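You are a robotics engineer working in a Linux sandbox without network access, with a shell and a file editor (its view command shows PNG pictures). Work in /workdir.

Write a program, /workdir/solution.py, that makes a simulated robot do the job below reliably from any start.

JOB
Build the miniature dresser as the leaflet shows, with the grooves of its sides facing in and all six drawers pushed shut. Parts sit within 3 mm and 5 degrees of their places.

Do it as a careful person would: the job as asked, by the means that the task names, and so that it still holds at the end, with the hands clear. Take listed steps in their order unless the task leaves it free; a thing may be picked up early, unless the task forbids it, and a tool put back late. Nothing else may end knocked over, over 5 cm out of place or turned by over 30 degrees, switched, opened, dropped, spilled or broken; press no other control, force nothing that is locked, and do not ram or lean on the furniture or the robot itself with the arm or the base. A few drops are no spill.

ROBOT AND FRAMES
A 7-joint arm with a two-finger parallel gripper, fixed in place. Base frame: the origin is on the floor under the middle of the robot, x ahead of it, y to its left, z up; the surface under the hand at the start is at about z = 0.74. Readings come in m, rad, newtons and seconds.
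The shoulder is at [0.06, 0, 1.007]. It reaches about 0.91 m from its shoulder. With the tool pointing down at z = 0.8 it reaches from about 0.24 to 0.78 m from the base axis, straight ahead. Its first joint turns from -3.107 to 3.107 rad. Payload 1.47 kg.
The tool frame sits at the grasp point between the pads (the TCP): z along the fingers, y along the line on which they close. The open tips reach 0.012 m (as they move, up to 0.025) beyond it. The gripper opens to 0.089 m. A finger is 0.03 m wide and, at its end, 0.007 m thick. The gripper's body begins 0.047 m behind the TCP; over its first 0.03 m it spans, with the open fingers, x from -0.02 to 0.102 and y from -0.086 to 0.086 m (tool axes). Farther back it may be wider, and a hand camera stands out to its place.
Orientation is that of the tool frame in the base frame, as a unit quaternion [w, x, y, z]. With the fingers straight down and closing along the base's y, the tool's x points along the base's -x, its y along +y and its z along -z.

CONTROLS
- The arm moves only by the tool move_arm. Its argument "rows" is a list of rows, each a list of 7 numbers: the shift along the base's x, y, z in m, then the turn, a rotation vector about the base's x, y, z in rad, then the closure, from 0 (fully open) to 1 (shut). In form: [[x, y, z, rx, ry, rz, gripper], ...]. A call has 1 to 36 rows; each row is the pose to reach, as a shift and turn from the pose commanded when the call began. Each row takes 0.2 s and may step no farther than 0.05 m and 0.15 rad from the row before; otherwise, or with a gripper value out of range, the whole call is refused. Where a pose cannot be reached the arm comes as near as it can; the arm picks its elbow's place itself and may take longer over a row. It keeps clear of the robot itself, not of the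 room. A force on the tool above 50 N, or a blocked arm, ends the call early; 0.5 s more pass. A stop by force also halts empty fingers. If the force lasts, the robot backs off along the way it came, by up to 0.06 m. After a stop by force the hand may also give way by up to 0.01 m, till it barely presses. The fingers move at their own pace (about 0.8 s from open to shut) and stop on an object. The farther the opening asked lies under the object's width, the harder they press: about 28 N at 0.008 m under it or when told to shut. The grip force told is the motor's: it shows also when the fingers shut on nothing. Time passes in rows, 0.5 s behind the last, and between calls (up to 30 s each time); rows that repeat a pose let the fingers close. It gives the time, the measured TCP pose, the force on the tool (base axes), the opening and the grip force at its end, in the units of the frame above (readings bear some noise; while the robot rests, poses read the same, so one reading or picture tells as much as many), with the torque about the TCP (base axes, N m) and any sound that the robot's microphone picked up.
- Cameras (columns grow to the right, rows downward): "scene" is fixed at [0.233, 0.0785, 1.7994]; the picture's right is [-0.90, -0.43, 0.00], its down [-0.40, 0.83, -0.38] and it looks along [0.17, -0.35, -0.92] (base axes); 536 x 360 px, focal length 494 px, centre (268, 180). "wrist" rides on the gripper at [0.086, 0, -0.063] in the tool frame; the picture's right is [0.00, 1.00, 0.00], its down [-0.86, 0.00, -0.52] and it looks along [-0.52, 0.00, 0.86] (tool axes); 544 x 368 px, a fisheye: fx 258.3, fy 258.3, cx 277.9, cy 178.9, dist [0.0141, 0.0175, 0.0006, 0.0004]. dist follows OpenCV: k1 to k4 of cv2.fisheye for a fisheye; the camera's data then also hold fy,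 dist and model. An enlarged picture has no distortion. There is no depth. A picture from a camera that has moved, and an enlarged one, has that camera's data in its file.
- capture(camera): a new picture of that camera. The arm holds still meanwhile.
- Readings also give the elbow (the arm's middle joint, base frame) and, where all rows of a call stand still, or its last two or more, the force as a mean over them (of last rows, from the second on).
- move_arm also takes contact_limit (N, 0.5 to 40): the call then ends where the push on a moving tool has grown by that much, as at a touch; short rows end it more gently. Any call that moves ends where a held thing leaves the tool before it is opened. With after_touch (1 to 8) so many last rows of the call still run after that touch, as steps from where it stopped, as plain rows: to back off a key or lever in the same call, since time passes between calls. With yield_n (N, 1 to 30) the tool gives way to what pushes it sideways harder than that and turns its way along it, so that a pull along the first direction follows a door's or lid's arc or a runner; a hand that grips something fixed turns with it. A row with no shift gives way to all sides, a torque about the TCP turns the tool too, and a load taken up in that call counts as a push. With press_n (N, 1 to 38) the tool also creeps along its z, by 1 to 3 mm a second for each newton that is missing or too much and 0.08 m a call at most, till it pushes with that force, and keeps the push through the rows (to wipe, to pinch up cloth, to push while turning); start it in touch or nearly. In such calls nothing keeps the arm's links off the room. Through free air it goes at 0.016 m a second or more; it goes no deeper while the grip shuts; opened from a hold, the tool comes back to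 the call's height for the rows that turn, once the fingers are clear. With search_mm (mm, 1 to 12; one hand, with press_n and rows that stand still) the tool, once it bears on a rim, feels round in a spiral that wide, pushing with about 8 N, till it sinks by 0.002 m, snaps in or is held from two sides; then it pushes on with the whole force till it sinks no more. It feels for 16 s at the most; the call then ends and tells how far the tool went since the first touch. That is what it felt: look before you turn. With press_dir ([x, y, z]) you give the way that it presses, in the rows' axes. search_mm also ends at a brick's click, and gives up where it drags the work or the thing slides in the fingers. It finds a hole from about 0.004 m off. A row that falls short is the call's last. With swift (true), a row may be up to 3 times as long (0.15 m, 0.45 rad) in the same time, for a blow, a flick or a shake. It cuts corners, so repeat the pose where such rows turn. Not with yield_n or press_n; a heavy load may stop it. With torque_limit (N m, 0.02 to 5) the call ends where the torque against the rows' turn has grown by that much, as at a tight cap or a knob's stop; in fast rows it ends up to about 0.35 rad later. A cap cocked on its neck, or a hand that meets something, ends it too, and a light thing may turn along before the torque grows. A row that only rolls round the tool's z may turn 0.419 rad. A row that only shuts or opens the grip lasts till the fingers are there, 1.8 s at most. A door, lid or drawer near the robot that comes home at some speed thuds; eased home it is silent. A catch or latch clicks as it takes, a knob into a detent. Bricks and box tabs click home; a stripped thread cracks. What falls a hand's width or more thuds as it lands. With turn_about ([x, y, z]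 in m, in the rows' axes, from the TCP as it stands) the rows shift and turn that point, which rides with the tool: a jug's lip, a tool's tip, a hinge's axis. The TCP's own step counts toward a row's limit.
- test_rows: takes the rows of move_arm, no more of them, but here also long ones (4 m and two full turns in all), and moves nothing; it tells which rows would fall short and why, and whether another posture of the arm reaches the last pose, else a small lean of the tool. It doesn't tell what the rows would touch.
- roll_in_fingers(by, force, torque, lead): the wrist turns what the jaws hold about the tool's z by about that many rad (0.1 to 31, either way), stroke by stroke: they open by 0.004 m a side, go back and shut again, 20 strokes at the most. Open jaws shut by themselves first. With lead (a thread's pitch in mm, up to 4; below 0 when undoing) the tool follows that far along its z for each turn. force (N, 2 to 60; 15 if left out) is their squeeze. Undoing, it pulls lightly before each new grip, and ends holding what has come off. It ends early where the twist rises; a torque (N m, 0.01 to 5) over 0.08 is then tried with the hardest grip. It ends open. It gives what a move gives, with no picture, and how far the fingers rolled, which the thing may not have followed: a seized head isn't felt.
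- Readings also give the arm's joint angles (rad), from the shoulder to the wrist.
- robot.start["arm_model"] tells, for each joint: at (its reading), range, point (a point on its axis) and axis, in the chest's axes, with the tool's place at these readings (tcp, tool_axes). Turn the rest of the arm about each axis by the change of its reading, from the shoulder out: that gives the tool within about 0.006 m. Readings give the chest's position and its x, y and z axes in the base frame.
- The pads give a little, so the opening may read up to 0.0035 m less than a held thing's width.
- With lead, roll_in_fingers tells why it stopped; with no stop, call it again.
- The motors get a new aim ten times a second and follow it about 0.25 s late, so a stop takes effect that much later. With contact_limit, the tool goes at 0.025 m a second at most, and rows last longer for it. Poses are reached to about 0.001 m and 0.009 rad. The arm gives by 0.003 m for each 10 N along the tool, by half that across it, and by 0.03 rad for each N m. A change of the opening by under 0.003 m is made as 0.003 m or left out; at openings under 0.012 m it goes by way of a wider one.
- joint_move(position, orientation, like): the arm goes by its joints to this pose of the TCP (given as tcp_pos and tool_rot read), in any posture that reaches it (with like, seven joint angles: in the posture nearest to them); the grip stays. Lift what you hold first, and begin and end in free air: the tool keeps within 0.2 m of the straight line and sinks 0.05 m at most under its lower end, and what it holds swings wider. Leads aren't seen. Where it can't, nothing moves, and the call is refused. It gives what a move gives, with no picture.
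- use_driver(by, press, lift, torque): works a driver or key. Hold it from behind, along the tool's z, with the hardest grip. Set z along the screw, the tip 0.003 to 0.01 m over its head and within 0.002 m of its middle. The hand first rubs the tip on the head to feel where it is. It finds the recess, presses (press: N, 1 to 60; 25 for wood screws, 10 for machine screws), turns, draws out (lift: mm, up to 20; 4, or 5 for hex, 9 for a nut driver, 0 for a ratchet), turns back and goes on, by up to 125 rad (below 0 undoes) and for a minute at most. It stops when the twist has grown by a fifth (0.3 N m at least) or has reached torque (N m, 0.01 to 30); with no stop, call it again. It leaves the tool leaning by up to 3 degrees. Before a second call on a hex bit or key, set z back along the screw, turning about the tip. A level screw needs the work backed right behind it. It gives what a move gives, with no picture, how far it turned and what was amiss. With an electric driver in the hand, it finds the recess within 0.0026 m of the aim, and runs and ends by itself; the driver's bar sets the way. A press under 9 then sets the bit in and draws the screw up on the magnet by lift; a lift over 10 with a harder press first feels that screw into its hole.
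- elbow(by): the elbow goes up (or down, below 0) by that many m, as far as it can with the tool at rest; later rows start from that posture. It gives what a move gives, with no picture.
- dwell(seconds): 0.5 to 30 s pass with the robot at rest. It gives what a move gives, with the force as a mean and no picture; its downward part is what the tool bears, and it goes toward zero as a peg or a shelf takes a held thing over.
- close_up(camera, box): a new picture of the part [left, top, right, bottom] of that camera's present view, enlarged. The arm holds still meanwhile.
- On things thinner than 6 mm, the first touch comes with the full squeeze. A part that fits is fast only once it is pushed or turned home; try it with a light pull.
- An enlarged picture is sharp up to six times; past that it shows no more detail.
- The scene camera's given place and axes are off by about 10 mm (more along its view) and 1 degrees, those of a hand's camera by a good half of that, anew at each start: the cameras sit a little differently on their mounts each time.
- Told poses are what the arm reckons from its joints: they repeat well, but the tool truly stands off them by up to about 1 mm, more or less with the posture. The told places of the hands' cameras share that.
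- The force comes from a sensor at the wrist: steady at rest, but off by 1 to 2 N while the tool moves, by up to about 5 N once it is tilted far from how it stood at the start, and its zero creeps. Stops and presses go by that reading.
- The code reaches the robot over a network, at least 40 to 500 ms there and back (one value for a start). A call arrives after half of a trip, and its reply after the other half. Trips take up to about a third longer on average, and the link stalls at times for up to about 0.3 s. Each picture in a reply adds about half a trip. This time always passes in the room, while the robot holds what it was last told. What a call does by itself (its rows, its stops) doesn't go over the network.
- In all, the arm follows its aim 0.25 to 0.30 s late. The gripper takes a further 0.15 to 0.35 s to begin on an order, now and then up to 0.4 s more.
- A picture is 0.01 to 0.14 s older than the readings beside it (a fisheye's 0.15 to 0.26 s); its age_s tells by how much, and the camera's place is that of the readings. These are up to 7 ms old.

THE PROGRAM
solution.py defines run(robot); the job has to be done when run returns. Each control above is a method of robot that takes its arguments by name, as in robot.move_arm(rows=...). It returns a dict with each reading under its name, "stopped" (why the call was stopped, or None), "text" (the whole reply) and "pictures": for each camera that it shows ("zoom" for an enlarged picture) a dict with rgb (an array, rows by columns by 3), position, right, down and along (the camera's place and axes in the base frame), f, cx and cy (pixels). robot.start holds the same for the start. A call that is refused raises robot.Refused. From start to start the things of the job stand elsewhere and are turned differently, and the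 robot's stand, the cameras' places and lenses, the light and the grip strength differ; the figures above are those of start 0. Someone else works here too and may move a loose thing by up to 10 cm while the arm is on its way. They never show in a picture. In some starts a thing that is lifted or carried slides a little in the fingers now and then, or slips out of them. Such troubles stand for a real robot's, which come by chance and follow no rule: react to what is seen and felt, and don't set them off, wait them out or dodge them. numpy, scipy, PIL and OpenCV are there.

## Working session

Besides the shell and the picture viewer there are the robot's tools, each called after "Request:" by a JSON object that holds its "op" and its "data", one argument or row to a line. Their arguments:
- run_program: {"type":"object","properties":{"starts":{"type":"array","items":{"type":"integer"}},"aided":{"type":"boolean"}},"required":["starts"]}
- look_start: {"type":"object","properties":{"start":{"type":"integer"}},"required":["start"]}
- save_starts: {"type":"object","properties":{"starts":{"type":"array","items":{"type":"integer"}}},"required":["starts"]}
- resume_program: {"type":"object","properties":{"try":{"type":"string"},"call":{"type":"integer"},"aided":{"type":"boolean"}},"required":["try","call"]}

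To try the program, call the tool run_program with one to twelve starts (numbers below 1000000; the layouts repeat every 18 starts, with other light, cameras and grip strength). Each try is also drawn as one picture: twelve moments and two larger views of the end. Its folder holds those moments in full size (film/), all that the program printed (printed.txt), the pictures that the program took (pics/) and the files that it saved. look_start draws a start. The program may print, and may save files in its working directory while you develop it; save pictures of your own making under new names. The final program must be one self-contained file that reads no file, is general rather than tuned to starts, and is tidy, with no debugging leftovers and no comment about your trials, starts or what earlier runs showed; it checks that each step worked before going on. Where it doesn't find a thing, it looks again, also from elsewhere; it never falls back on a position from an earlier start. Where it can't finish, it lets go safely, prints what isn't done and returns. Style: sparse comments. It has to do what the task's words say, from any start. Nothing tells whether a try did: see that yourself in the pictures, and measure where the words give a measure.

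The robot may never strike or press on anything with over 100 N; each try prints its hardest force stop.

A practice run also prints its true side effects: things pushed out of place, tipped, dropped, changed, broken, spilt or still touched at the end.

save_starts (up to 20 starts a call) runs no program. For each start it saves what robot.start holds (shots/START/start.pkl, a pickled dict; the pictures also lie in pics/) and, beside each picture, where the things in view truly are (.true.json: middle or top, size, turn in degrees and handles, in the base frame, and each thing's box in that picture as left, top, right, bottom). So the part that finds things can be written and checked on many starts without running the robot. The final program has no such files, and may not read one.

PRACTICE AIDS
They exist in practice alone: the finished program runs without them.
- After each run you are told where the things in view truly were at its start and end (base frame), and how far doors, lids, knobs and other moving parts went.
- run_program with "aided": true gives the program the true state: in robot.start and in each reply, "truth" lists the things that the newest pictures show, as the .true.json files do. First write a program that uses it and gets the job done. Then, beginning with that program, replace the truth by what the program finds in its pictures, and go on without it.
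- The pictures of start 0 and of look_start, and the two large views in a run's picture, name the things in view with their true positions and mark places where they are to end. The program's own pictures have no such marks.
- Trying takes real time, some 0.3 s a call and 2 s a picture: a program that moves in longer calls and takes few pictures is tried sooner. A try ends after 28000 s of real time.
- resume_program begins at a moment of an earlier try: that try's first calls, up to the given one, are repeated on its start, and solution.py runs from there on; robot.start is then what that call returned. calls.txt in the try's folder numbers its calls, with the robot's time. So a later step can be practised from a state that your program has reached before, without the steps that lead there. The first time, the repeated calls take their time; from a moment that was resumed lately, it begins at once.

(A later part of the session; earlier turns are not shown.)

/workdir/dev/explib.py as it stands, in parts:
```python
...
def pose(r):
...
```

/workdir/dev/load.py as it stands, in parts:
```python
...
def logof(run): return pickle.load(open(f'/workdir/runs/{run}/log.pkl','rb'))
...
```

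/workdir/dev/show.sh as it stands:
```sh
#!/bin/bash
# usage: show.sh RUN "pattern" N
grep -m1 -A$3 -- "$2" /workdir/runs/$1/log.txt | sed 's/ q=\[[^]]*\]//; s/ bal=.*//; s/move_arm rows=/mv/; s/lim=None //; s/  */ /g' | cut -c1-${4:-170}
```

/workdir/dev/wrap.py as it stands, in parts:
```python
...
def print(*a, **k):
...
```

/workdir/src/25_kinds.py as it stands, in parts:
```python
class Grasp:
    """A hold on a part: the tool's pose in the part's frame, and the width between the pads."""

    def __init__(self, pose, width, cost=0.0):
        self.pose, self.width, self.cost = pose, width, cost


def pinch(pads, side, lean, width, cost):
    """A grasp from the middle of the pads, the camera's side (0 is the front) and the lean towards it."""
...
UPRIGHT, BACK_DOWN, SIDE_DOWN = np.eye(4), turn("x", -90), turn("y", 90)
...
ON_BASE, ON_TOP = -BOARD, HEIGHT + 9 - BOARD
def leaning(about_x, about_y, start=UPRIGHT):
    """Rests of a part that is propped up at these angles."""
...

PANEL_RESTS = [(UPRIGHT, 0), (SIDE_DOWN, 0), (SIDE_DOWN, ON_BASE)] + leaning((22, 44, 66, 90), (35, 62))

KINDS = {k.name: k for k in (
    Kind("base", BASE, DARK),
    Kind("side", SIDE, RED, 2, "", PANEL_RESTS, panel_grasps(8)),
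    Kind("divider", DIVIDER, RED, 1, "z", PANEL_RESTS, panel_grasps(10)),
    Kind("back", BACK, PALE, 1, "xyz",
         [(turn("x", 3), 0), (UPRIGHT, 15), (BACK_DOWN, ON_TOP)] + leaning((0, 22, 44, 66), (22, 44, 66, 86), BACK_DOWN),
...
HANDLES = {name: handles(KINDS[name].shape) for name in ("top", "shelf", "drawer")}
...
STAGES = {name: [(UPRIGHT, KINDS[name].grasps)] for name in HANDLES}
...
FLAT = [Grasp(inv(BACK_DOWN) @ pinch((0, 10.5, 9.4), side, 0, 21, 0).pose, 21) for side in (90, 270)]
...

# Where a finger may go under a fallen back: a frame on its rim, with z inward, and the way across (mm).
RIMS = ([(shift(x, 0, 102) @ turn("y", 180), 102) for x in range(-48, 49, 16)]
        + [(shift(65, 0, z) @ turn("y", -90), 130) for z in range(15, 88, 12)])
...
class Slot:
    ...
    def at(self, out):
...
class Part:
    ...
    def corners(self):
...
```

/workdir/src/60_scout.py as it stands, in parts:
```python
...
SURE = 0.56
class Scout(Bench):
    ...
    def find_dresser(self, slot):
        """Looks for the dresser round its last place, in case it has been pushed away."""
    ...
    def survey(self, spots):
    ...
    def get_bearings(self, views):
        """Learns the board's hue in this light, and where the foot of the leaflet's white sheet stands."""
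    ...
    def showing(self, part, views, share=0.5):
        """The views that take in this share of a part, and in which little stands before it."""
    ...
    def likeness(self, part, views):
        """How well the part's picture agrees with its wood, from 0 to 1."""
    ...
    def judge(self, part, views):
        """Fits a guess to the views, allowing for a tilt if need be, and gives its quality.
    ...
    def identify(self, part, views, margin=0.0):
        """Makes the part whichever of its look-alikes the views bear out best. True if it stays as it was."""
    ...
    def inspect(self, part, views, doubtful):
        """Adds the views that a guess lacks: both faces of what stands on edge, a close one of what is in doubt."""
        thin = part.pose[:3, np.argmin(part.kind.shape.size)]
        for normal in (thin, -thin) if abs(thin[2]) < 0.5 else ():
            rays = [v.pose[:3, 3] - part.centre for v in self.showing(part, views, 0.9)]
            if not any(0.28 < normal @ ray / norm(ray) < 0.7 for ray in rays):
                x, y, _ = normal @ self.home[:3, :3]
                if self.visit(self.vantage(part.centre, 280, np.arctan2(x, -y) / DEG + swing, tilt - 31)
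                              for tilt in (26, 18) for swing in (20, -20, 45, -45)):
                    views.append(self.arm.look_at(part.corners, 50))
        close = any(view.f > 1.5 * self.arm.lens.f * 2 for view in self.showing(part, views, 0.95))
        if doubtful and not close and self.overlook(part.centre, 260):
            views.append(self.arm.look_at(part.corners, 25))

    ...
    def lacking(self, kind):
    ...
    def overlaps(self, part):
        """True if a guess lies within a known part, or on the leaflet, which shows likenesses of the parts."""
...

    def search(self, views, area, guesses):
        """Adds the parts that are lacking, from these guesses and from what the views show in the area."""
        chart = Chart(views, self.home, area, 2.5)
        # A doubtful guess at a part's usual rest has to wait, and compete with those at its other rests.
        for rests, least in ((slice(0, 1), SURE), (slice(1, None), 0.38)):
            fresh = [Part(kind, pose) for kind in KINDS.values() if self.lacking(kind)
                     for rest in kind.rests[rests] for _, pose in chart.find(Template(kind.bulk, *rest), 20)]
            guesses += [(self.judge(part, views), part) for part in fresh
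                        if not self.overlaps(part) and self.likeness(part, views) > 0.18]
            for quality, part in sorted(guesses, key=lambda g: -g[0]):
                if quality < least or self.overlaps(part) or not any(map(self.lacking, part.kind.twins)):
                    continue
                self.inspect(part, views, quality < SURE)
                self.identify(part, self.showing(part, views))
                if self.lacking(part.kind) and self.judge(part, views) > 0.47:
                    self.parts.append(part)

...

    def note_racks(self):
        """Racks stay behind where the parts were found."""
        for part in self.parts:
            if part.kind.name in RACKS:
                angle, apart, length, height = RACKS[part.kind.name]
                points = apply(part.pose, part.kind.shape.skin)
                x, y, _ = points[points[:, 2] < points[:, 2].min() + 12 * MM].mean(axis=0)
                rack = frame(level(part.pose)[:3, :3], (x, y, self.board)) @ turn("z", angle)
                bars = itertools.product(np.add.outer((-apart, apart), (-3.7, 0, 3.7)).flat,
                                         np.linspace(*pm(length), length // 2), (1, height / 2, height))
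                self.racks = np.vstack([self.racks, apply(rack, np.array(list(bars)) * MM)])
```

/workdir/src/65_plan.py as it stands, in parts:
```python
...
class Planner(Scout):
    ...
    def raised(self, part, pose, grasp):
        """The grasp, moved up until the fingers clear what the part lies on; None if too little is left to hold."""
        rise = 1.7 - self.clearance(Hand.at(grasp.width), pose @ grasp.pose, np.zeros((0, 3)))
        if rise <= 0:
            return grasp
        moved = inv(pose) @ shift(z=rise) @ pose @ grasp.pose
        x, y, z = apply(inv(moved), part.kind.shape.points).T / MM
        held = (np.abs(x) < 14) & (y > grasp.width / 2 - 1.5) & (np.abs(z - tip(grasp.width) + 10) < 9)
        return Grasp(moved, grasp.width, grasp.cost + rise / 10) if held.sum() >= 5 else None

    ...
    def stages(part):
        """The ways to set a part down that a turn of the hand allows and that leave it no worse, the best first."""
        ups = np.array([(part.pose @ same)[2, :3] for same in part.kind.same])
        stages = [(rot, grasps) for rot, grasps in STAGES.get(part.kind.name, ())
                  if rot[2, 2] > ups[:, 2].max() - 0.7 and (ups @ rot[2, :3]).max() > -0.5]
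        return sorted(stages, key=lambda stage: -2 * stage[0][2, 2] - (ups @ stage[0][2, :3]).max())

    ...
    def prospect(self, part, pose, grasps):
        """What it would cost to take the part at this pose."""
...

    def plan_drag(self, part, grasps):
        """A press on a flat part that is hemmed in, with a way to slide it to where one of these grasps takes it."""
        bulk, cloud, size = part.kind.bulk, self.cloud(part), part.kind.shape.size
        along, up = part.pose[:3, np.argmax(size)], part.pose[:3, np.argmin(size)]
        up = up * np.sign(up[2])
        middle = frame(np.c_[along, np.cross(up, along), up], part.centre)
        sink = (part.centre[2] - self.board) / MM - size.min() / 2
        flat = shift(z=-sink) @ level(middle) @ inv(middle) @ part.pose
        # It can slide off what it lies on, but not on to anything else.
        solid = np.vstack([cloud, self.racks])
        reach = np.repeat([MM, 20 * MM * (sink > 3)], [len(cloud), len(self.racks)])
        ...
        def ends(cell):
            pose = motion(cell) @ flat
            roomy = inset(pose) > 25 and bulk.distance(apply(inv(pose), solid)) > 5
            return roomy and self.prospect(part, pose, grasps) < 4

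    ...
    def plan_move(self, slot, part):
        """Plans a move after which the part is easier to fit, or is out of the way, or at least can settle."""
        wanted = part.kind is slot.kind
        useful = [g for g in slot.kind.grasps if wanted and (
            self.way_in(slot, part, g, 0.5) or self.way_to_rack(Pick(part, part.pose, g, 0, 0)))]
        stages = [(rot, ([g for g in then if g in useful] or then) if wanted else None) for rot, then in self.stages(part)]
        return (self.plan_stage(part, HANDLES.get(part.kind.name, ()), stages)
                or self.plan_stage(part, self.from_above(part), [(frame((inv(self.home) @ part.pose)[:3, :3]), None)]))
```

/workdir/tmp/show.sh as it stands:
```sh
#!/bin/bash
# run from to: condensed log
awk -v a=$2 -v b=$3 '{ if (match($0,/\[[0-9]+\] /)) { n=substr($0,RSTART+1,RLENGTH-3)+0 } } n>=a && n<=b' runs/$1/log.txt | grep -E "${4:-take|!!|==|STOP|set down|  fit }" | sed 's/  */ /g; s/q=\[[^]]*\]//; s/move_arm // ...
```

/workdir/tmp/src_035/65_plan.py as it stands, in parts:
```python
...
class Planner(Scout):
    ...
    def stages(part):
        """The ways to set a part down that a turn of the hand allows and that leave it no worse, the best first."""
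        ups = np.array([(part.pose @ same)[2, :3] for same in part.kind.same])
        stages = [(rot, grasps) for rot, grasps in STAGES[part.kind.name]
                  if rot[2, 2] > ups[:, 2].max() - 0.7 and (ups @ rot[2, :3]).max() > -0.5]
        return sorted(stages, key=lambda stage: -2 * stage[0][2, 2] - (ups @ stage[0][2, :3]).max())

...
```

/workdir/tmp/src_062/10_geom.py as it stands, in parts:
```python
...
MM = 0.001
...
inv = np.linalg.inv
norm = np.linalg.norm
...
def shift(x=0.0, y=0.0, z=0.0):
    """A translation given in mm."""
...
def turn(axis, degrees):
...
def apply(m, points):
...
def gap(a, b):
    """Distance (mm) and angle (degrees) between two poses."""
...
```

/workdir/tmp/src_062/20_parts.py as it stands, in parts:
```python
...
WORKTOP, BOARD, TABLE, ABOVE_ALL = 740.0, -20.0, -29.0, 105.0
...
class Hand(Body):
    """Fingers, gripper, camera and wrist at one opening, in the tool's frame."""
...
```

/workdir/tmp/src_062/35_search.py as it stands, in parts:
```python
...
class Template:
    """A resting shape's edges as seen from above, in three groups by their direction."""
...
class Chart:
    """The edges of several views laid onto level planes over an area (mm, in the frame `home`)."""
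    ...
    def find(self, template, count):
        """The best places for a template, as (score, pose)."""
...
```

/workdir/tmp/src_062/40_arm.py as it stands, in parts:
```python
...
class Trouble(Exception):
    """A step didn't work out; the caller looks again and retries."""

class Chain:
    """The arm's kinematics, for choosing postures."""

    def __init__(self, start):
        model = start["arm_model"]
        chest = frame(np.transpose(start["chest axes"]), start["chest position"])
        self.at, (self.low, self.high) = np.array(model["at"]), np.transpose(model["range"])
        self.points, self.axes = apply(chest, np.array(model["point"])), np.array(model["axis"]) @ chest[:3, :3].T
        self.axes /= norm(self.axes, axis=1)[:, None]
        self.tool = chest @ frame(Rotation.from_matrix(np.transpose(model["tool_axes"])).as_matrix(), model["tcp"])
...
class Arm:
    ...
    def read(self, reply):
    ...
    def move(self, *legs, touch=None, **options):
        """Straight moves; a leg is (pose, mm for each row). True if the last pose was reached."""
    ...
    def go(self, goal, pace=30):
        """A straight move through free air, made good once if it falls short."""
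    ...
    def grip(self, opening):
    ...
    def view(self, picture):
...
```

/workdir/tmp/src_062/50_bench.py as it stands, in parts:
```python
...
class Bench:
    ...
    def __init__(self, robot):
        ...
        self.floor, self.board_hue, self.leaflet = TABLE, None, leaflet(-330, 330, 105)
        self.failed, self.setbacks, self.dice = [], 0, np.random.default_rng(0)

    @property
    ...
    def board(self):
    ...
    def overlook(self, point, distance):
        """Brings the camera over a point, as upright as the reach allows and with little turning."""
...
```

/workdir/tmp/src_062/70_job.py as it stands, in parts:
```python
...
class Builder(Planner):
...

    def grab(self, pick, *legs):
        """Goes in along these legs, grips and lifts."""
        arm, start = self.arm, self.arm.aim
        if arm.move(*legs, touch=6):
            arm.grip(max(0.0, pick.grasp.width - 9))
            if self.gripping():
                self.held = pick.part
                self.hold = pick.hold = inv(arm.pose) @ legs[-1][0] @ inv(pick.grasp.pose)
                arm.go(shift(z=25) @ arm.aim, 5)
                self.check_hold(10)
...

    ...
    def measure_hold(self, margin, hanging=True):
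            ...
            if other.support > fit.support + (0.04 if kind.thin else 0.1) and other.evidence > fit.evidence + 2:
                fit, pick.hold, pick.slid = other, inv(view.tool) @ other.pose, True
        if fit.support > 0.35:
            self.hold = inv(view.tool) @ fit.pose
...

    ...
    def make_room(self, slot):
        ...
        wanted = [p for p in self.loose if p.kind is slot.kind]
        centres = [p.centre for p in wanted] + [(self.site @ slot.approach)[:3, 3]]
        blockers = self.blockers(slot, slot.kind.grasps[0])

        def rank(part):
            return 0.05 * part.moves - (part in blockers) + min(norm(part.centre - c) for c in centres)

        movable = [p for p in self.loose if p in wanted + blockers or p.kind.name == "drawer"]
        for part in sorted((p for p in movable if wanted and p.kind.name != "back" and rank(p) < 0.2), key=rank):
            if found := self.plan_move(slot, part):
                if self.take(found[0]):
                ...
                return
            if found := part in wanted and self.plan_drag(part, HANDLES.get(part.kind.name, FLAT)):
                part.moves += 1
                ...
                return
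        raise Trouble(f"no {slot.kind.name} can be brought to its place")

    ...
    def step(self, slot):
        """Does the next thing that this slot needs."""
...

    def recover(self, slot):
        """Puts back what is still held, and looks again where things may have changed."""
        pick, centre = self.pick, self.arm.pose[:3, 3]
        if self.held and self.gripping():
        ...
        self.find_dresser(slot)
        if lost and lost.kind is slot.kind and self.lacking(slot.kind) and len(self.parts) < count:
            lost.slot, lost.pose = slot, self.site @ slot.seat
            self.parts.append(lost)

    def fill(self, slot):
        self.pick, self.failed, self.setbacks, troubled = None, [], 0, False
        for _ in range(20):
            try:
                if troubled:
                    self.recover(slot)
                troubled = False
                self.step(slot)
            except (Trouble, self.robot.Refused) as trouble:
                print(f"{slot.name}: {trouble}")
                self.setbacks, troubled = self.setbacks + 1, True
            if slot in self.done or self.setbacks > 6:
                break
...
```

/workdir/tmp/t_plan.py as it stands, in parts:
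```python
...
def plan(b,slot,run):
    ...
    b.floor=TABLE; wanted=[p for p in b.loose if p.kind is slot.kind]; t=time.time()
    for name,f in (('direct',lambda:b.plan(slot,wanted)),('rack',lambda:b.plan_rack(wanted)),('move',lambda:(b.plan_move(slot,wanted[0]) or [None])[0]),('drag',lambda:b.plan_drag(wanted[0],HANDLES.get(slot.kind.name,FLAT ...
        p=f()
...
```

```bash
cd /workdir && python3 - <<'E'
from tmp.sub import sub
sub('src/60_scout.py','''        close = any(view.f > 1.5 * self.arm.lens.f * 2 for view in self.showing(part, views, 0.95))
        if doubtful and not close and self.overlook(part.centre, 260):
''','''        sharp = any(v.f * MM > 1.95 * norm(v.pose[:3, 3] - part.centre) for v in self.showing(part, views, 0.95))
        if doubtful and not sharp and self.overlook(part.centre, 260):
''')
s=open('src/60_scout.py').read()
a=s.index('    def search(self, views, area, guesses):'); b=s.index('    def note_racks')
s=s[:a]+'''    def guess(self, chart, views, rests):
        """Likely places of the lacking parts at these of their rests, each with its quality."""
        fresh = [Part(kind, pose) for kind in KINDS.values() if self.lacking(kind)
                 for rest in kind.rests[rests] for _, pose in chart.find(Template(kind.bulk, *rest), 20)]
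        return [(self.judge(part, views), part) for part in fresh
                if not self.overlaps(part) and self.likeness(part, views) > 0.18]

    def discount(self, part):
        """What counts against a guess: that it leans, and that such a find has led nowhere before."""
        leans = np.abs(part.pose[2, :3]).max() < 0.98
        return 0.04 * leans + 0.07 * sum(norm(part.centre - centre) < 0.03 for centre in self.suspects)

    def admit(self, guesses, views, hope):
        """Takes in the best guesses. Each is inspected first, as is any rival that would win by gaining `hope`."""
        queue = [(quality + hope - self.discount(part), False, part) for quality, part in guesses]
        while queue:
            queue.sort(key=lambda entry: entry[0])
            _, inspected, part = queue.pop()
            if self.overlaps(part) or not any(map(self.lacking, part.kind.twins)):
                continue
            if not inspected:
                self.inspect(part, views, hope > 0)
                self.identify(part, self.showing(part, views))
                if (quality := self.judge(part, views)) > 0.47:
                    queue.append((quality - self.discount(part), True, part))
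            elif self.lacking(part.kind):
                self.parts.append(part)

    def search(self, views, area, guesses):
        """Adds the parts that are lacking: first those plainly at their usual rests, then the best of all others."""
        chart = Chart(views, self.home, area, 2.5)
        guesses += self.guess(chart, views, slice(0, 1))
        self.admit([(quality, part) for quality, part in guesses if quality - self.discount(part) > SURE], views, 0)
        guesses += self.guess(chart, views, slice(1, None))
        self.admit([(quality, part) for quality, part in guesses if quality > 0.38], views, 0.08)

    def review(self, count, centre=None):
        """Looks round a place, then everywhere, until it is known where so many parts lie."""
        self.floor, rounds = ABOVE_ALL, list(self.STATIONS)
        if centre is not None:
            x, y, _ = apply(inv(self.home), centre) / MM
            rounds.insert(0, [(x - 65, y + 40), (x + 65, y + 40), (x, y - 70)])
        for spots in rounds:
            spots = np.clip(spots + self.dice.normal(0, 12, np.shape(spots)) * bool(self.parts), (-440, -210), (480, 50))
            views = self.survey(spots)
            if not views:
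                continue
            if self.board_hue is None:
                self.get_bearings(views)
            known = [(self.judge(part, views), part) for part in self.loose if self.showing(part, views, 0.95)]
            doubts = [(quality, part) for quality, part in known if quality < SURE]
            for _, part in doubts:
                self.parts.remove(part)
            low, high = np.clip([spots.min(axis=0) - 150, spots.max(axis=0) + 150], (-560, -270), (580, 150))
            self.search(views, list(zip(low, high)), doubts)
            if len(self.parts) >= count:
                break
        self.floor = TABLE

'''+s[b:]
open('src/60_scout.py','w').write(s)
sub('src/50_bench.py','''        self.failed, self.setbacks, self.dice = [], 0, np.random.default_rng(0)
''','''        self.failed, self.suspects, self.setbacks, self.dice = [], [], 0, np.random.default_rng(0)
''')
# --- stuck: look for the wanted parts anew
sub('src/40_arm.py','''class Chain:
''','''class Impasse(Trouble):
    """No way is seen to go on, so the parts may not lie as was thought."""


class Chain:
''')
sub('src/70_job.py','''        centres = [p.centre for p in wanted] + [(self.site @ slot.approach)[:3, 3]]
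        blockers = self.blockers(slot, slot.kind.grasps[0])

        def rank(part):
            return 0.05 * part.moves - (part in blockers) + min(norm(part.centre - c) for c in centres)

        movable = [p for p in self.loose if p in wanted + blockers or p.kind.name == "drawer"]
        for part in sorted((p for p in movable if wanted and p.kind.name != "back" and rank(p) < 0.2), key=rank):
''','''        blockers = self.blockers(slot, slot.kind.grasps[0])

        def rank(part):
            return 0.05 * part.moves - (part in blockers) + min(norm(part.centre - p.centre) for p in wanted)

        movable = [p for p in self.loose if p in wanted + blockers or p.kind.name == "drawer"]
        for part in sorted((p for p in movable if wanted and p.kind.name != "back" and rank(p) < 0.16), key=rank):
''')
sub('src/70_job.py','''self.plan_drag(part, HANDLES.get(part.kind.name, FLAT)):''','''self.plan_drag(part):''')
sub('src/70_job.py','''        raise Trouble(f"no {slot.kind.name} can be brought to its place")''','''        raise Impasse(f"no {slot.kind.name} can be brought to its place")''')
sub('src/65_plan.py','''    def plan_drag(self, part, grasps):
        """A press on a flat part that is hemmed in, with a way to slide it to where one of these grasps takes it."""
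''','''    def plan_drag(self, part):
        """A press on a flat part that is hemmed in, with a way to slide it to where it can be taken."""
''')
sub('src/65_plan.py','''self.prospect(part, pose, grasps) < 4''','''self.prospect(part, pose, HANDLES[part.kind.name]) < 4''')
sub('src/65_plan.py','''HANDLES.get(part.kind.name, ()), stages)''','''HANDLES[part.kind.name], stages)''')
sub('src/65_plan.py','''in STAGES.get(part.kind.name, ())''','''in STAGES[part.kind.name]''')
sub('src/25_kinds.py','''
# Where a finger may go under''','''
# One that stands on its crest is set down aslant, so that it falls flat.
HANDLES["rail"] = FLAT + [pinch((0, 0, 4), side, 180, 5, 0) for side in (90, 270)]
STAGES["rail"] = [(turn("x", angle), []) for angle in (145, -145)]

# Where a finger may go under''')
sub('src/70_job.py','''    def recover(self, slot):
        """Puts back what is still held, and looks again where things may have changed."""
''','''    def rethink(self, slot):
        """Forgets where the parts for this slot lie, and looks for them everywhere."""
        wanted = [p for p in self.loose if p.kind is slot.kind]
        count = len(self.parts) + (not wanted)
        self.suspects += [p.centre for p in wanted]
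        self.parts = [p for p in self.parts if p not in wanted]
        self.review(count)
        self.find_dresser(slot)

    def recover(self, slot):
        """Puts back what is still held, and looks again where things may have changed."""
''')
sub('src/70_job.py','''        self.pick, self.failed, self.setbacks, troubled = None, [], 0, False
        for _ in range(20):
            try:
                if troubled:
                    self.recover(slot)
                troubled = False
                self.step(slot)
            except (Trouble, self.robot.Refused) as trouble:
                print(f"{slot.name}: {trouble}")
                self.setbacks, troubled = self.setbacks + 1, True
''','''        self.pick, self.failed, self.setbacks, remedy = None, [], 0, None
        for _ in range(24):
            try:
                if remedy:
                    remedy(slot)
                remedy = None
                self.step(slot)
            except (Trouble, self.robot.Refused) as trouble:
                print(f"{slot.name}: {trouble}")
                self.setbacks += 1
                remedy = self.rethink if isinstance(trouble, Impasse) else self.recover
''')
# --- a slide is only a slide when it is a long one
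sub('src/70_job.py','''                fit, pick.hold, pick.slid = other, inv(view.tool) @ other.pose, True
''','''                fit, pick.hold = other, inv(view.tool) @ other.pose
                pick.slid |= gap(hold, pick.hold)[0] > 6
''')
# --- feel for the board under a thin part
sub('src/70_job.py','''        if arm.move(*legs, touch=6):
            arm.grip(max(0.0, pick.grasp.width - 9))
''','''        if arm.move(*legs, touch=6):
            if pick.grasp.skims:
                self.skim(pick.grasp.width)
            arm.grip(max(0.0, pick.grasp.width - 9))
''')
sub('src/70_job.py','''    def grab(self, pick, *legs):
''','''    def skim(self, width):
        """Feels for the board with the open fingers, then rises so that they will shut just over it."""
        arm, tool = self.arm, self.arm.aim
        wide, shut = (apply(tool, Hand.at(opening).corners)[:, 2].min() / MM for opening in (arm.opening, width))
        if not arm.move((shift(z=self.board / MM - wide - 3) @ tool, 1), touch=3):
            tool = shift(z=min(1.0, (arm.pose - tool)[2, 3] / MM + wide - shut + 0.8)) @ tool
        arm.go(tool, 3)

    def grab(self, pick, *legs):
''')
sub('src/20_parts.py','''    """A hold on a part: the tool's pose in the part's frame, and the width between the pads."""

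    def __init__(self, pose, width, cost=0.0):
        self.pose, self.width, self.cost = pose, width, cost
''','''    """A hold on a part: the tool's pose in its frame, the width between the pads, and whether they skim the board."""

    def __init__(self, pose, width, cost=0.0, skims=False):
        self.pose, self.width, self.cost, self.skims = pose, width, cost, skims
''')
sub('src/65_plan.py','''grasp.cost + rise / 10) if held''','''grasp.cost + rise / 10, True) if held''')
E
grep -n "skims\|raised" src/*.py; sed -i 's/b.plan_drag(wanted\[0\],HANDLES.get(slot.kind.name,FLAT))/b.plan_drag(wanted[0])/' tmp/t_plan.py; ./mk.sh dev/wrap.py
```

```text
src/65_plan.py:119:    def raised(self, part, pose, grasp):
src/65_plan.py:134:            grasp = (pose @ grasp.pose)[2, 2] < -0.6 and self.raised(part, pose, grasp)
src/65_plan.py:268:            shallow = (self.raised(part, self.home @ shift(y=-150) @ rest, grasp) for grasp in grasps)
src/70_job.py:81:            if pick.grasp.skims:
2388 solution.pyTraceback (most recent call last):
  File "<stdin>", line 174, in <module>
  File "/workdir/tmp/sub.py", line 2, in sub
    s=open(path).read(); assert s.count(old)==1, (path, old, s.count(old))
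                                ^^^^^^^^^^^^^^^
AssertionError: ('src/20_parts.py', '    """A hold on a part: the tool\'s pose in the part\'s frame, and the width between the pads."""\n\n    def __init__(self, pose, width, cost=0.0):\n        self.pose, self.width, self.cost = pose, width, cost\n', 0)
```

```bash
cd /workdir && python3 - <<'E'
from tmp.sub import sub
sub('src/70_job.py','''            if pick.grasp.skims:
                self.skim(pick.grasp.width)
''','''            if np.abs(pick.part.corners[:, 2] - self.board - 4 * MM).max() < 7.5 * MM:
                self.skim(pick.grasp.width)
''')
sub('src/70_job.py','''        """Feels for the board with the open fingers, then rises so that they will shut just over it."""''','''        """Feels for the board beside a flat part, then rises so that the fingers will shut just over the board."""''')
E
./mk.sh dev/wrap.py && python3 -m tmp.r145c | tail -12; grep -n "FOUND\|lies\|==" runs/061_start120/log.txt | cut -c1-120 | sed -n '1,200p' | tail -40
```

```text
2388 solution.py
   0.56 shelf[ 296. -156.   -9.][   3.    3. -180.] like 0.80
    inspect drawer[425. -62.  -7.][ 13.   9. 150.] True
    inspect shelf[ 296. -156.   -9.][   3.    3. -180.] True
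   0.57 shelf[ 296. -156.   -9.][-178.   -0.   -2.] like 0.80
    inspect shelf[ 296. -156.  -11.][ -1.   7. 180.] True
   0.57 shelf[ 296. -155.   -9.][  0. 179.  -6.] like 0.79
    inspect side[-149.  -54.   36.][ -0.  -0. 180.] True
    inspect shelf[ 296. -155.   -9.][  2.   8. 178.] True
   0.54 shelf[ 296. -155.   -9.][176.  -1.  -1.] like 0.80
    inspect shelf[ 295. -155.   -8.][-1. -0. -0.] True
   0.56 shelf[ 296. -156.   -9.][   1.    2. -180.] like 0.80
 ['drawer[166. -63.  -7.][ 0.  0. 47.]', 'divider[-214.  -54.   36.][ -0.  -0. 180.]', 'drawer[251.  62.  -7.][  0.   0. -21.]', 'side[-279.  -54.   36.][   0.    0. -180.]', 'top[-175. -157.   -6.][ 0. -0. -0.]', 'drawer[  58. -189.   -7.][  1.  -0. 155.]', 'rail[-334. -139.   -5.][  -0.    2. -180.]', 'drawer[405.  35.  -7.][   0.   -0. -135.]', 'back[-270.   33.   31.][ 3. -0. -0.]', 'drawer[329. -73.  -7.][ -0.   0. -92.]', 'shelf[ 215. -157.  -10.][ 1. -2.  0.]', 'shelf[ 376. -156.   -9.][0. 0. 0.]', 'shelf[ 136. -157.   -9.][ 1.  1. -0.]', 'drawer[424. -61.  -8.][ 19.   6. 149.]', 'side[-149.  -54.   36.][ 0.  0. -0.]', 'shelf[ 296. -156.   -9.][-178.   -0.   -2.]']
1416:== rail mark 852 t=1863
1423:== lower left shelf mark 855 t=1868
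1457:  FOUND 16 drawer[ -19. -170.   -7.][ 0.  0. 90.] drawer[397. -22.  -7.][  1.   0. 162.] drawer[427.  62.  -8.][ -1
1466:!!    lies shelf[161. -97. -17.][ -4.   4. -73.]
1467:== lower left shelf mark 881 t=1915
1507:  FOUND 15 drawer[ -19. -169.   -7.][ 0.  0. 90.] drawer[397. -22.  -7.][  1.   0. 162.] drawer[427.  62.  -8.][ -1
1597:  FOUND 15 drawer[ -19. -170.   -7.][-0.  0. 90.] drawer[397. -21.  -7.][ -0.   0. 162.] drawer[427.  62.  -8.][ -1
1670:  FOUND 15 drawer[ -19. -170.   -7.][-0.  0. 90.] drawer[397. -22.  -7.][ -0.   1. 162.] drawer[427.  62.  -8.][ -1
1681:!!    lies shelf[152. -70. -14.][171.  24.   3.] shelf[ 135. -158.   -8.][ -0. 179.  -2.]
1682:== lower left shelf mark 1045 t=2226
1760:  FOUND 15 drawer[ -19. -170.   -7.][ 0.  1. 90.] drawer[397. -22.  -7.][ -0.   1. 162.] drawer[427.  62.  -8.][ -1
1868:  FOUND 15 drawer[ -19. -170.   -6.][ 0.  0. 90.] drawer[397. -22.  -7.][ -0.   0. 162.] drawer[427.  62.  -8.][ -1
1962:  FOUND 15 drawer[ -19. -170.   -7.][ 0. -0. 90.] drawer[397. -22.  -7.][ -0.   1. 162.] drawer[427.  62.  -8.][ -1
1972:== lower left shelf mark 1237 t=2605
2029:  FOUND 16 drawer[ -19. -170.   -7.][ 0.  0. 90.] drawer[397. -22.  -7.][ -0.   1. 162.] drawer[427.  62.  -8.][ -1
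2038:== lower left shelf mark 1268 t=2674
2134:  FOUND 15 drawer[ -19. -170.   -7.][-0.  0. 90.] drawer[397. -22.  -7.][ -0.   1. 162.] drawer[427.  62.  -8.][ -1
2190:  FOUND 16 drawer[ -19. -170.   -7.][ 0.  1. 90.] drawer[397. -22.  -7.][  0.   1. 162.] drawer[427.  62.  -9.][ -1
2199:== lower left shelf mark 1388 t=2926
2253:  FOUND 15 drawer[ -19. -169.   -7.][ 0.  0. 90.] drawer[397. -22.  -7.][  0.   1. 162.] drawer[427.  62.  -9.][ -1
2321:  FOUND 16 drawer[ -19. -169.   -7.][ 0.  0. 90.] drawer[397. -22.  -7.][  0.   0. 162.] drawer[427.  62.  -8.][ -1
2331:== lower left shelf mark 1469 t=3110
2379:  FOUND 16 drawer[ -19. -170.   -7.][ 0.  0. 90.] drawer[397. -22.  -7.][  0.   0. 162.] drawer[427.  62.  -8.][ -1
2388:== lower left shelf mark 1499 t=3188
2462:  FOUND 15 drawer[ -19. -169.   -6.][ 0.  0. 90.] drawer[397. -22.  -7.][  0.   0. 162.] drawer[427.  62.  -8.][ -1
2564:  FOUND 15 drawer[ -19. -170.   -7.][-0.  0. 90.] drawer[397. -21.  -7.][  1.   0. 162.] drawer[427.  62.  -8.][ -1
2633:  FOUND 15 drawer[ -19. -170.   -7.][ 0.  0. 90.] drawer[397. -22.  -7.][ -0.   1. 162.] drawer[427.  62.  -9.][ -1
2642:== lower left shelf mark 1686 t=3548
2660:== upper right shelf mark 1697 t=3572
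2712:  FOUND 16 drawer[ -19. -170.   -7.][ 0.  0. 90.] drawer[397. -22.  -7.][ -0.   1. 162.] drawer[427.  62.  -9.][ -1
2721:!!    lies shelf[  39. -127.  -18.][  0.  -0. -18.] shelf[154. -70. -12.][  25. -178.   14.]
2722:== upper right shelf mark 1735 t=3663
2780:  FOUND 16 drawer[ -19. -170.   -7.][ 1.  0. 90.] drawer[397. -22.  -7.][ -0.   1. 162.] drawer[427.  62.  -9.][ -1
2789:!!    lies shelf[ 105. -127.  -11.][-13.   2.  23.] shelf[  39. -126.  -17.][  1.   1. 162.]
2790:== upper right shelf mark 1772 t=3727
2885:  FOUND 16 drawer[ -19. -170.   -7.][ 0.  0. 90.] drawer[397. -22.  -7.][ -0.   1. 162.] drawer[427.  62.  -9.][ -1
2894:== upper right shelf mark 1827 t=3852
2918:  [1843] move_arm rows=13 lim=4.0 t=3886.0 p=[475.7 382.3 772.1] F=[-0.6 -0.3  1. ] w=57.2 q=[ 0.89  0.58 -0.16  1.
2921:== upper right shelf mark 1845 t=3890
2965:== upper right shelf mark 1877 t=3940
```

```bash
cd /workdir && sed -n 1468,1510p runs/061_start120/log.txt | grep -E "DROP|judge|identify|!!" | cut -c1-150; python3 - <<'E'
import sys; sys.path.insert(0,'/workdir')
from dev.load import *
R=logof('061_start120')['reviews']
for k,x in enumerate(R): print(k,len(x['world']['parts']),len(x['after']['parts']),len(x['views']),x['views'][0][0],end=' | ')
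E
cat tmp/v3.py
```

```text
!! DROP lower left shelf [ 47. -63. 140.]
!! lower left shelf: 
    judge drawer[ -19. -169.   -7.][ 0.  0. 90.] 0.69 views 3 like 0.50
    judge drawer[262.   4.  -6.][  0.   0. 165.] 0.63 views 1 like 0.73
    judge drawer[224. -86.  -7.][   1.    0. -122.] 0.69 views 2 like 0.62
    judge shelf[ 135. -158.   -8.][ 0.  0. -0.] 0.58 views 2 like 0.72
    judge shelf[153. -69. -14.][-13.  -3.  16.] 0.48 views 3 like 0.89
    judge shelf[154. -69. -15.][-12.   0.  16.] 0.48 views 3 like 0.89
    judge shelf[152. -69. -12.][   0.  -24. -163.] 0.46 views 3 like 0.89
    judge shelf[152. -70. -15.][  26.   -3. -159.] 0.40 views 3 like 0.88
    identify shelf[153. -69. -13.][-13.  -0.  16.] same=True
    judge shelf[152. -69. -13.][-13.  -1.  16.] 0.54 views 4 like 0.86
 0 0 16 18 7 |  1 16 16 3 29 |  2 14 16 5 41 |  3 15 16 5 55 |  4 14 16 4 72 |  5 15 16 4 78 |  6 15 16 9 84 |  7 15 16 6 95 |  8 15 16 4 103 |  9 15 16 3 109 |  10 15 16 3 118 |  11 13 16 7 124 |  12 13 16 5 134 |  13 15 16 5 148 |  14 15 16 4 156 |  15 14 16 4 162 |  16 15 16 3 168 |  17 15 16 3 174 |  18 14 16 5 184 |  19 15 16 3 201 |  20 14 15 4 207 |  21 13 15 21 211 |  22 13 15 17 232 |  23 14 15 12 254 |  24 12 15 21 266 |  25 12 15 18 287 |  26 14 16 5 308 |  27 13 15 21 316 |  28 13 16 12 337 |  29 13 15 8 352 |  30 13 16 12 360 |  31 14 16 5 375 |  32 14 15 11 385 |  33 12 15 22 396 |  34 13 15 16 418 |  35 13 16 6 439 |  36 13 16 6 448 |  37 12 16 6 462 | import sys
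from dev.load import *
run=sys.argv[1]; R=logof(run)['reviews'][int(sys.argv[2])]
vs=views(run,R['views'])[:6]
sheet([cv2.resize((255*(v.rgb[...,::-1]/255)**0.7).astype(np.uint8),(520,520)) for v in vs],3,scale=0.85)
print(len(logof(run)['reviews']))
```

```bash
cd /workdir && python3 -m tmp.v3 061_start120 20
```

```text
 38
```

View /workdir/tmp/m.png

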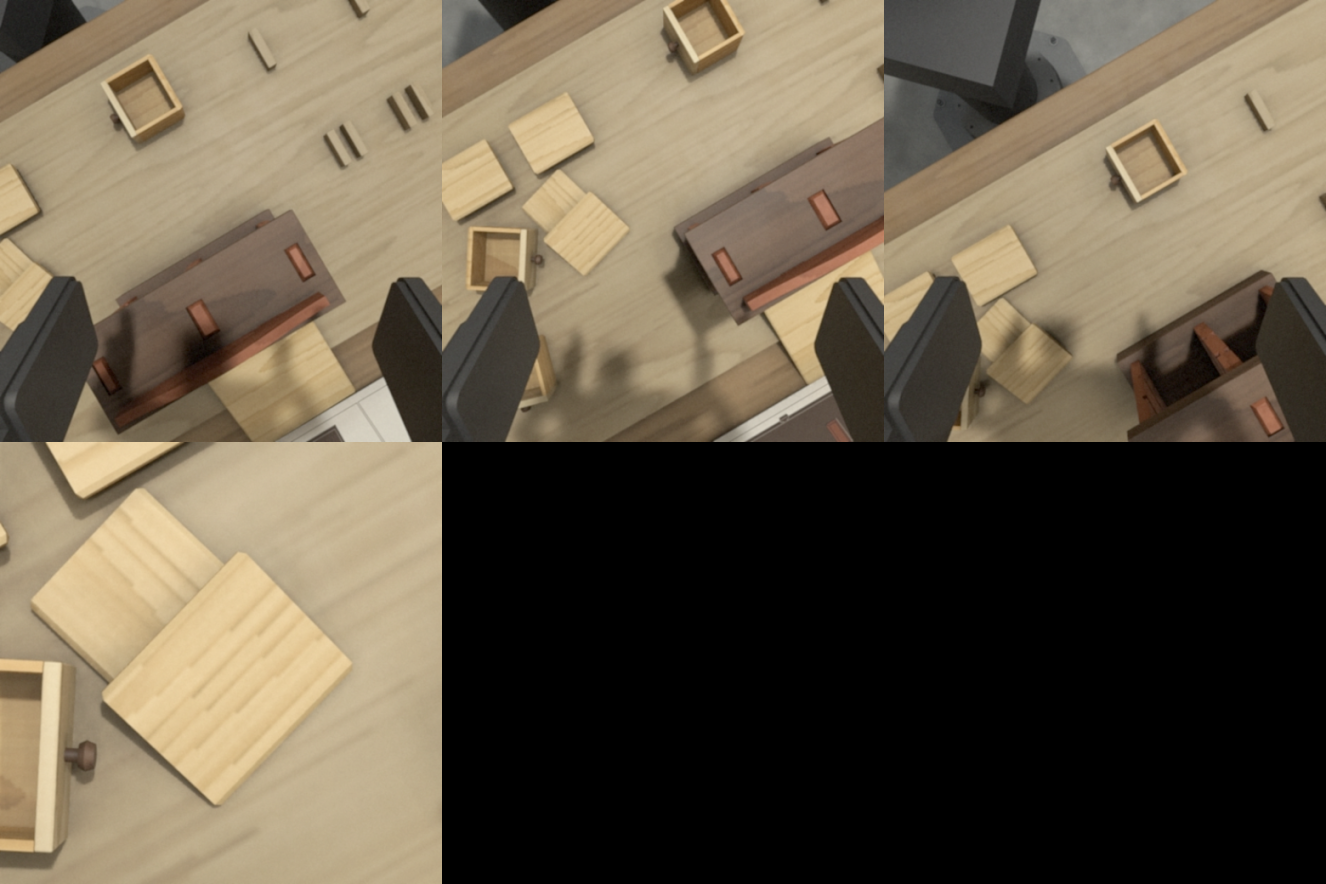

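```bash
cd /workdir && python3 - <<'E'
from tmp.sub import sub
sub('src/70_job.py','''        if lost and lost.kind is slot.kind and self.lacking(slot.kind) and len(self.parts) < count:
            lost.slot, lost.pose = slot, self.site @ slot.seat
''','''        # What was lost at its place, and lies nowhere else, may be in there after all.
        seat = self.site @ slot.seat
        if lost and lost.kind is slot.kind and self.lacking(slot.kind) and gap(lost.pose, seat)[0] < 80:
            lost.slot, lost.pose = slot, seat
''')
E
grep -n "FAILED\|couldn't" runs/061_*/printed.txt | head; bash tmp/show.sh 061_start126 0 2000 'take|!!|==|STOP|set down|lim=6' 170 | sed -n '1,60p'
```

```text
runs/061_start119/printed.txt:14:@528 FAILED the divider couldn't be fitted
runs/061_start120/printed.txt:14:@493 FAILED the back couldn't be fitted
runs/061_start120/printed.txt:41:@1697 FAILED the lower left shelf couldn't be fitted
runs/061_start121/printed.txt:28:@882 FAILED the rail couldn't be fitted
runs/061_start121/printed.txt:44:@1201 FAILED the upper right shelf couldn't be fitted
runs/061_start126/printed.txt:14:@615 FAILED the right side couldn't be fitted
runs/061_start127/printed.txt:22:@960 FAILED the top couldn't be fitted
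runs/061_start128/printed.txt:27:@995 FAILED the rail couldn't be fitted
== left side mark 113 t=252
 take side[-150. -54. 36.][ 0. 0. -0.] cost 0.33 room 9 g [ 0. 0. 81.] [ 0. 0. -1.] [-0.33 0.08 0. 2.14 0. 0.91 2.03]
 [119] rows=11 lim=6.0 t=266.8 p=[ 506.2 -152.6 841.3] F=[-0.1 -0.3 0.4] w=66.0  
!! DROP left side [-145. -50. 122.]
!! left side: 
!! lies side[-184. -49. 33.][ -1. -39. -1.]
== left side mark 149 t=327
 take side[-281. -54. 36.][ 1. -0. 180.] cost 0.70 room 9 g [ 0. 0. 81.] [ 0. 0. -1.] [-0.12 0.29 0. 1.86 0.01 0.98 -0.9 ]
 [154] rows=12 lim=6.0 t=339.0 p=[597.9 -60.3 841.7] F=[-0.1 -0.1 0.3] w=66.0  
 [164] rows=4 lim=6.0 t=355.9 p=[ 479. -250.3 864.4] F=[ 0.2 -0.4 -0.4] w=48.1  
 [167] rows=1 lim=6.0 t=358.3 p=[ 479.1 -250.4 864.6] F=[ 0.1 -0.3 0. ] w=48.1  
== left side mark 172 t=367
== right side mark 174 t=368
!! make room right side
 take side[-184. -49. 33.][ -1. -39. -1.] cost 0.39 room 9 g [10. -0. 56.] [-0.63 0.01 -0.78] [-0.27 0.18 0. 2.09 -0. 0.87 2.1 ]
 [179] rows=12 lim=6.0 t=378.4 p=[ 533.8 -132.2 816.6] F=[-0.1 -0.4 0.2] w=66.5  
 set down [ 27.55 -170.54 -8.72]
 [188] rows=13 lim=4.0 t=391.1 p=[ 318. -175.3 809.6] F=[-0.2 -0.4 0.5] w=48.1  STOP stopped in row 13: the force on the tool changed by as much as was asked
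== right side mark 190 t=395
 take side[ -0. -170. 25.][ -1. -39. -0.] cost 0.54 room 9 g [ 0. 0. 81.] [ 0. 0. -1.] [-0.1 0.03 0.01 2.36 -0.52 1.28 -0.58]
!! right side: the side isn't where it was
== right side mark 258 t=531
 take side[ -17. -169. -16.][ -0. -90. 0.] cost 5.91 room 9 g [25. -0. 87.] [-0.71 0. -0.71] [ 0.02 0.3 -0.01 2.21 -0.53 1.31 2.7 ]
 [266] rows=12 lim=6.0 t=550.6 p=[ 362. -132.5 776.7] F=[ 0. -0.5 -0.7] w=66.0  
!! right side: the side isn't seen in the fingers
 [271] rows=9 lim=None t=557.3 p=[ 361.4 -132.2 808.2] F=[-0.2 -0.3 -0.8] w=38.9  STOP stopped in row 1: the held thing left the tool
== right side mark 284 t=578
 take side[ -21. -169. -16.][ -0. -90. -1.] cost 5.17 room 9 g [24. 0. 87.] [-0.71 0. -0.71] [ 0.03 0.31 -0.01 2.2 -0.52 1.31 2.72]
 [290] rows=12 lim=6.0 t=589.4 p=[ 363.8 -131.6 775.5] F=[ 0. -0.6 -0.2] w=66.5  
 set down [-150.7 -53.71 -7.31]
 [302] rows=36 lim=4.0 t=609.7 p=[ 489.1 -169.6 848.2] F=[-0.1 -1. 1.1] w=48.1  STOP stopped in row 14: the force on the tool changed by as much as was asked
== right side mark 304 t=613
 take side[-151. -53. 38.][0. 0. 0.] cost 0.50 room 9 g [ 0. 0. 81.] [ 0. 0. -1.] [-0.33 0.08 0. 2.14 0.01 0.91 -1.12]
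 [311] rows=11 lim=6.0 t=629.0 p=[ 506.7 -153.2 841.7] F=[ 0.3 -0.4 0.6] w=66.0  
!! DROP right side [-102. -32. 192.]
!! right side: 
!! lies
== right side mark 418 t=826
!! right side: it isn't seen in its place
== right side mark 441 t=865
!! make room right side
 take drawer[211. 72. -7.][ 0. -0. -4.] cost 0.65 room 9 g [ 0. 0. 32.] [ 0. 0. -1.] [-1.06 0.46 0. 1.8 0. 0.87 -0.21]
 [448] rows=11 lim=6.0 t=890.8 p=[ 339.1 -496.7 780. ] F=[ 0.2 -0.7 0.1] w=68.8  
 set down [150. 14.1 -20. ]
== right side mark 458 t=905
!! make room right side
 take drawer[150. 14. -7.][ 0. -0. -0.] cost 0.04 room 9 g [ 0. 0. 32.] [ 0. 0. -1.] [-0.97 0.26 -0. 2.11 -0. 0.77 -0.18]
 [463] rows=12 lim=6.0 t=922.3 p=[ 341.8 -412.3 780. ] F=[-0.1 -0.8 0. ] w=68.8  
 set down [240. 59.1 -20. ]
 [471] rows=13 lim=4.0 t=934.0 p=[ 309.7 -507.5 780.5] F=[-0.1 -0.3 1. ] w=51.3  STOP stopped in row 13: the force on the tool changed by as much as was asked
== right side mark 473 t=938
!! make room right side
 take drawer[234. -54. -7.][ 1. 0. -15.] cost 0.16 room 9 g [ 0. 0. 32.] [ 0. 0. -1.] [-1.19 0.13 0. 2.28 0.01 0.71 -0.14]
 [478] rows=11 lim=6.0 t=956.3 p=[ 232.7 -422.7 779.6] F=[ 0.2 -0.6 0.1] w=69.2  
 set down [167.05 -31.45 -20. ]
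 [487] rows=13 lim=4.0 t=969.1 p=[ 296.7 -390.4 779.7] F=[ 0.2 -0.5 0.3] w=50.8  STOP stopped in row 13: the force on the tool changed by as much as was asked
== right side mark 489 t=973
!! make room right side
 take drawer[167. -32. -7.][ -0. 0. -30.] cost 0.04 room 9 g [ 0. 0. 32.] [ 0. 0. -1.] [-1.03 0.15 0. 2.26 0. 0.74 0.28]
 [494] rows=12 lim=6.0 t=990.5 p=[ 296.5 -391.9 780.1] F=[ 0.3 -0.1 0. ] w=68.8  
```

```bash
cd /workdir && bash tmp/show.sh 061_start126 410 620 'take|!!|==|STOP|judge (side|div)|EXAM' 170 | grep -v drawer | sed -n '1,50p'; python3 - <<'E'
import sys; sys.path.insert(0,'/workdir')
from dev.load import *
R=logof('061_start126')['reviews']
for k,x in enumerate(R): print(k,len(x['world']['parts']),len(x['after']['parts']),len(x['views']),x['views'][0][0],end=' | ')
E
python3 -m tmp.v3 061_start126 5
```

```text
!! lies
== right side mark 418 t=826
!! right side: it isn't seen in its place
 judge side[-102. 57. -16.][-72. 67. 73.] 0.46 views 2 like 0.91
 judge side[-99. 54. 0.][-74. 70. 73.] 0.50 views 2 like 0.92
 judge side[-100. 55. -4.][-78. -50. -43.] 0.57 views 3 like 0.92
== right side mark 441 t=865
!! make room right side
== right side mark 458 t=905
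!! make room right side
 [471] rows=13 lim=4.0 t=934.0 p=[ 309.7 -507.5 780.5] F=[-0.1 -0.3 1. ] w=51.3  STOP stopped in row 13: the force on the tool changed by as much as was asked
== right side mark 473 t=938
!! make room right side
 [487] rows=13 lim=4.0 t=969.1 p=[ 296.7 -390.4 779.7] F=[ 0.2 -0.5 0.3] w=50.8  STOP stopped in row 13: the force on the tool changed by as much as was asked
== right side mark 489 t=973
!! make room right side
 [502] rows=13 lim=4.0 t=1001.9 p=[ 201.3 -467.2 780.5] F=[0.2 0. 0.4] w=50.8  STOP stopped in row 13: the force on the tool changed by as much as was asked
== right side mark 504 t=1006
!! make room right side
!! right side: no side can be brought to its place
== right side mark 523 t=1049
!! make room right side
!! right side: no side can be brought to its place
 judge side[-101. 55. -4.][-79. -49. -42.] 0.59 views 3 like 0.90
== right side mark 538 t=1088
!! make room right side
!! right side: no side can be brought to its place
 judge divider[-221. -54. 37.][ -8. 1. 179.] 0.56 views 1 like 0.66
 judge side[-101. 55. -4.][-79. -49. -42.] 0.60 views 3 like 0.88
 judge divider[-221. -54. 37.][-10. -0. 180.] 0.63 views 3 like 0.55
== right side mark 562 t=1152
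!! make room right side
 take side[-101. 55. -4.][-79. -49. -42.] cost 3.21 room 9 g [ 8. -5. 69.] [-0.85 0.52 0. ] [-0.51 0.51 0. 1.74 -0. 0.89 -2.94]
!! right side: the fingers didn't get hold of the side
 judge side[-103. 54. -4.][-79. -48. -40.] 0.67 views 3 like 0.89
 judge divider[-222. -54. 36.][-10. -0. 180.] 0.69 views 2 like 0.81
== right side mark 583 t=1184
!! make room right side
 take side[-103. 54. -4.][-79. -48. -40.] cost 5.16 room 9 g [ 8. -5. 69.] [-0.84 0.54 -0. ] [-0.5 0.51 0. 1.75 -0. 0.89 -2.96]
!! right side: the fingers didn't get hold of the side
 judge side[-108. 53. -3.][-80. -44. -36.] 0.67 views 3 like 0.84
 judge divider[-222. -54. 36.][-10. -0. 180.] 0.71 views 2 like 0.76
== right side mark 604 t=1217
!! make room right side
 take side[-108. 53. -3.][-80. -44. -36.] cost 4.36 room 9 g [ 9. -7. 69.] [-0.79 0.62 -0.01] [-0.49 0.51 0. 1.74 -0. 0.89 -2.95]
!! right side: the fingers didn't get hold of the side
!! FAILED the right side couldn't be fitted
!! drift [-0.17 0.65] -0.2
!! t 1240.2
 0 0 16 22 7 |  1 14 16 6 31 |  2 14 15 4 48 |  3 13 16 12 52 |  4 15 16 3 67 |  5 15 15 3 77 |  6 13 15 11 80 |  7 13 15 14 91 |  8 14 16 4 109 |  9 15 16 4 126 |  10 15 16 4 131 |  11 14 16 6 136 |  12 16 16 3 144 |  13 16 16 3 149 |  14
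```

View /workdir/tmp/m.png

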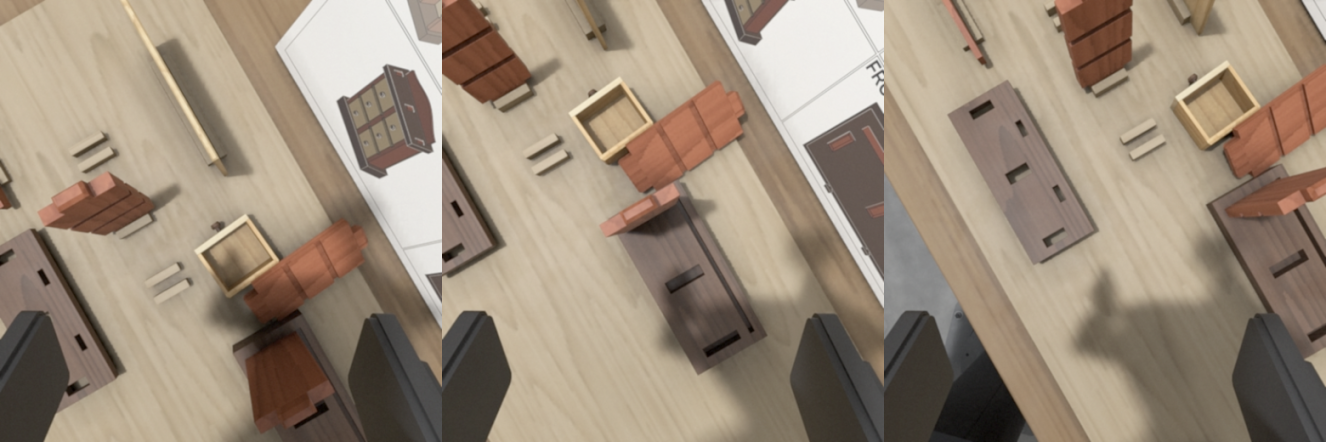

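```bash
cd /workdir && python3 - <<'E'
from tmp.sub import sub
sub('src/25_kinds.py','''PANEL_RESTS = [(UPRIGHT, 0), (SIDE_DOWN, 0), (SIDE_DOWN, ON_BASE)] + leaning((22, 44, 66, 90), (35, 62))
''','''PANEL_RESTS = ([(UPRIGHT, 0), (SIDE_DOWN, 0), (SIDE_DOWN, ON_BASE)] + leaning((22, 44, 66, 90), (35, 62))
               + leaning((30,), (), SIDE_DOWN))
''')
E
bash tmp/show.sh 061_start127 600 965 'take|!!|==|STOP|judge top|EXAM' 150 | grep -v "^ take drawer\|STOP stopped in row 13" | sed -n '1,44p'; python3 - <<'E'
import sys; sys.path.insert(0,'/workdir')
from dev.load import *
R=logof('061_start127')['reviews']
for k,x in enumerate(R): print(k,len(x['world']['parts']),len(x['after']['parts']),len(x['views']),x['views'][0][0],end=' | ')
E
python3 -m tmp.v3 061_start127 -1
```

```text
== top mark 658 t=1240
!! top: it isn't seen in its place
== top mark 756 t=1441
!! top: it isn't seen in its place
 judge top[ 69. 141. 21.][61. 2. 2.] 0.53 views 0 like 0.54
 judge top[ 65. 154. 19.][-123. -3. 1.] 0.51 views 1 like 0.65
== top mark 780 t=1492
!! make room top
!! top: no top can be brought to its place
== top mark 792 t=1508
!! make room top
!! top: no top can be brought to its place
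 judge top[ 67. 157. 17.][-121. -3. 0.] 0.50 views 1 like 0.76
== top mark 875 t=1689
!! make room top
!! top: no top can be brought to its place
== top mark 960 t=1858
!! make room top
!! top: no top can be brought to its place
!! FAILED the top couldn't be fitted
!! drift [ 1.17 -1.46] 0.4
!! Not done: top, lower left shelf, lower right shelf, upper left shelf, upper right shelf, bottom left drawer, bottom right drawer, middle left drawe
!! t 1860.2
 0 0 16 16 7 |  1 16 16 3 28 |  2 15 16 6 40 |  3 15 16 3 56 |  4 14 16 6 68 |  5 14 16 4 89 |  6 14 16 4 95 |  7 15 16 3 102 |  8 14 15 4 108 |  9 15 15 10 112 |  10 14 15 13 122 |  11 15 15 3 139 |  12 13 15 12 142 |  13 14 15 12 154 |  14 14 15 3 170 |  15 14 15 10 173 |  16 13 15 15 183 |  17 14 16 4 202 |  18 15 16 3 207 |  19 14 15 3 211 |  20 15 15 10 214 |  21 14 15 13 224 |  22 15 15 3 238 |  23 15 15 10 241 |  24 14 15 13 251 |  25
```

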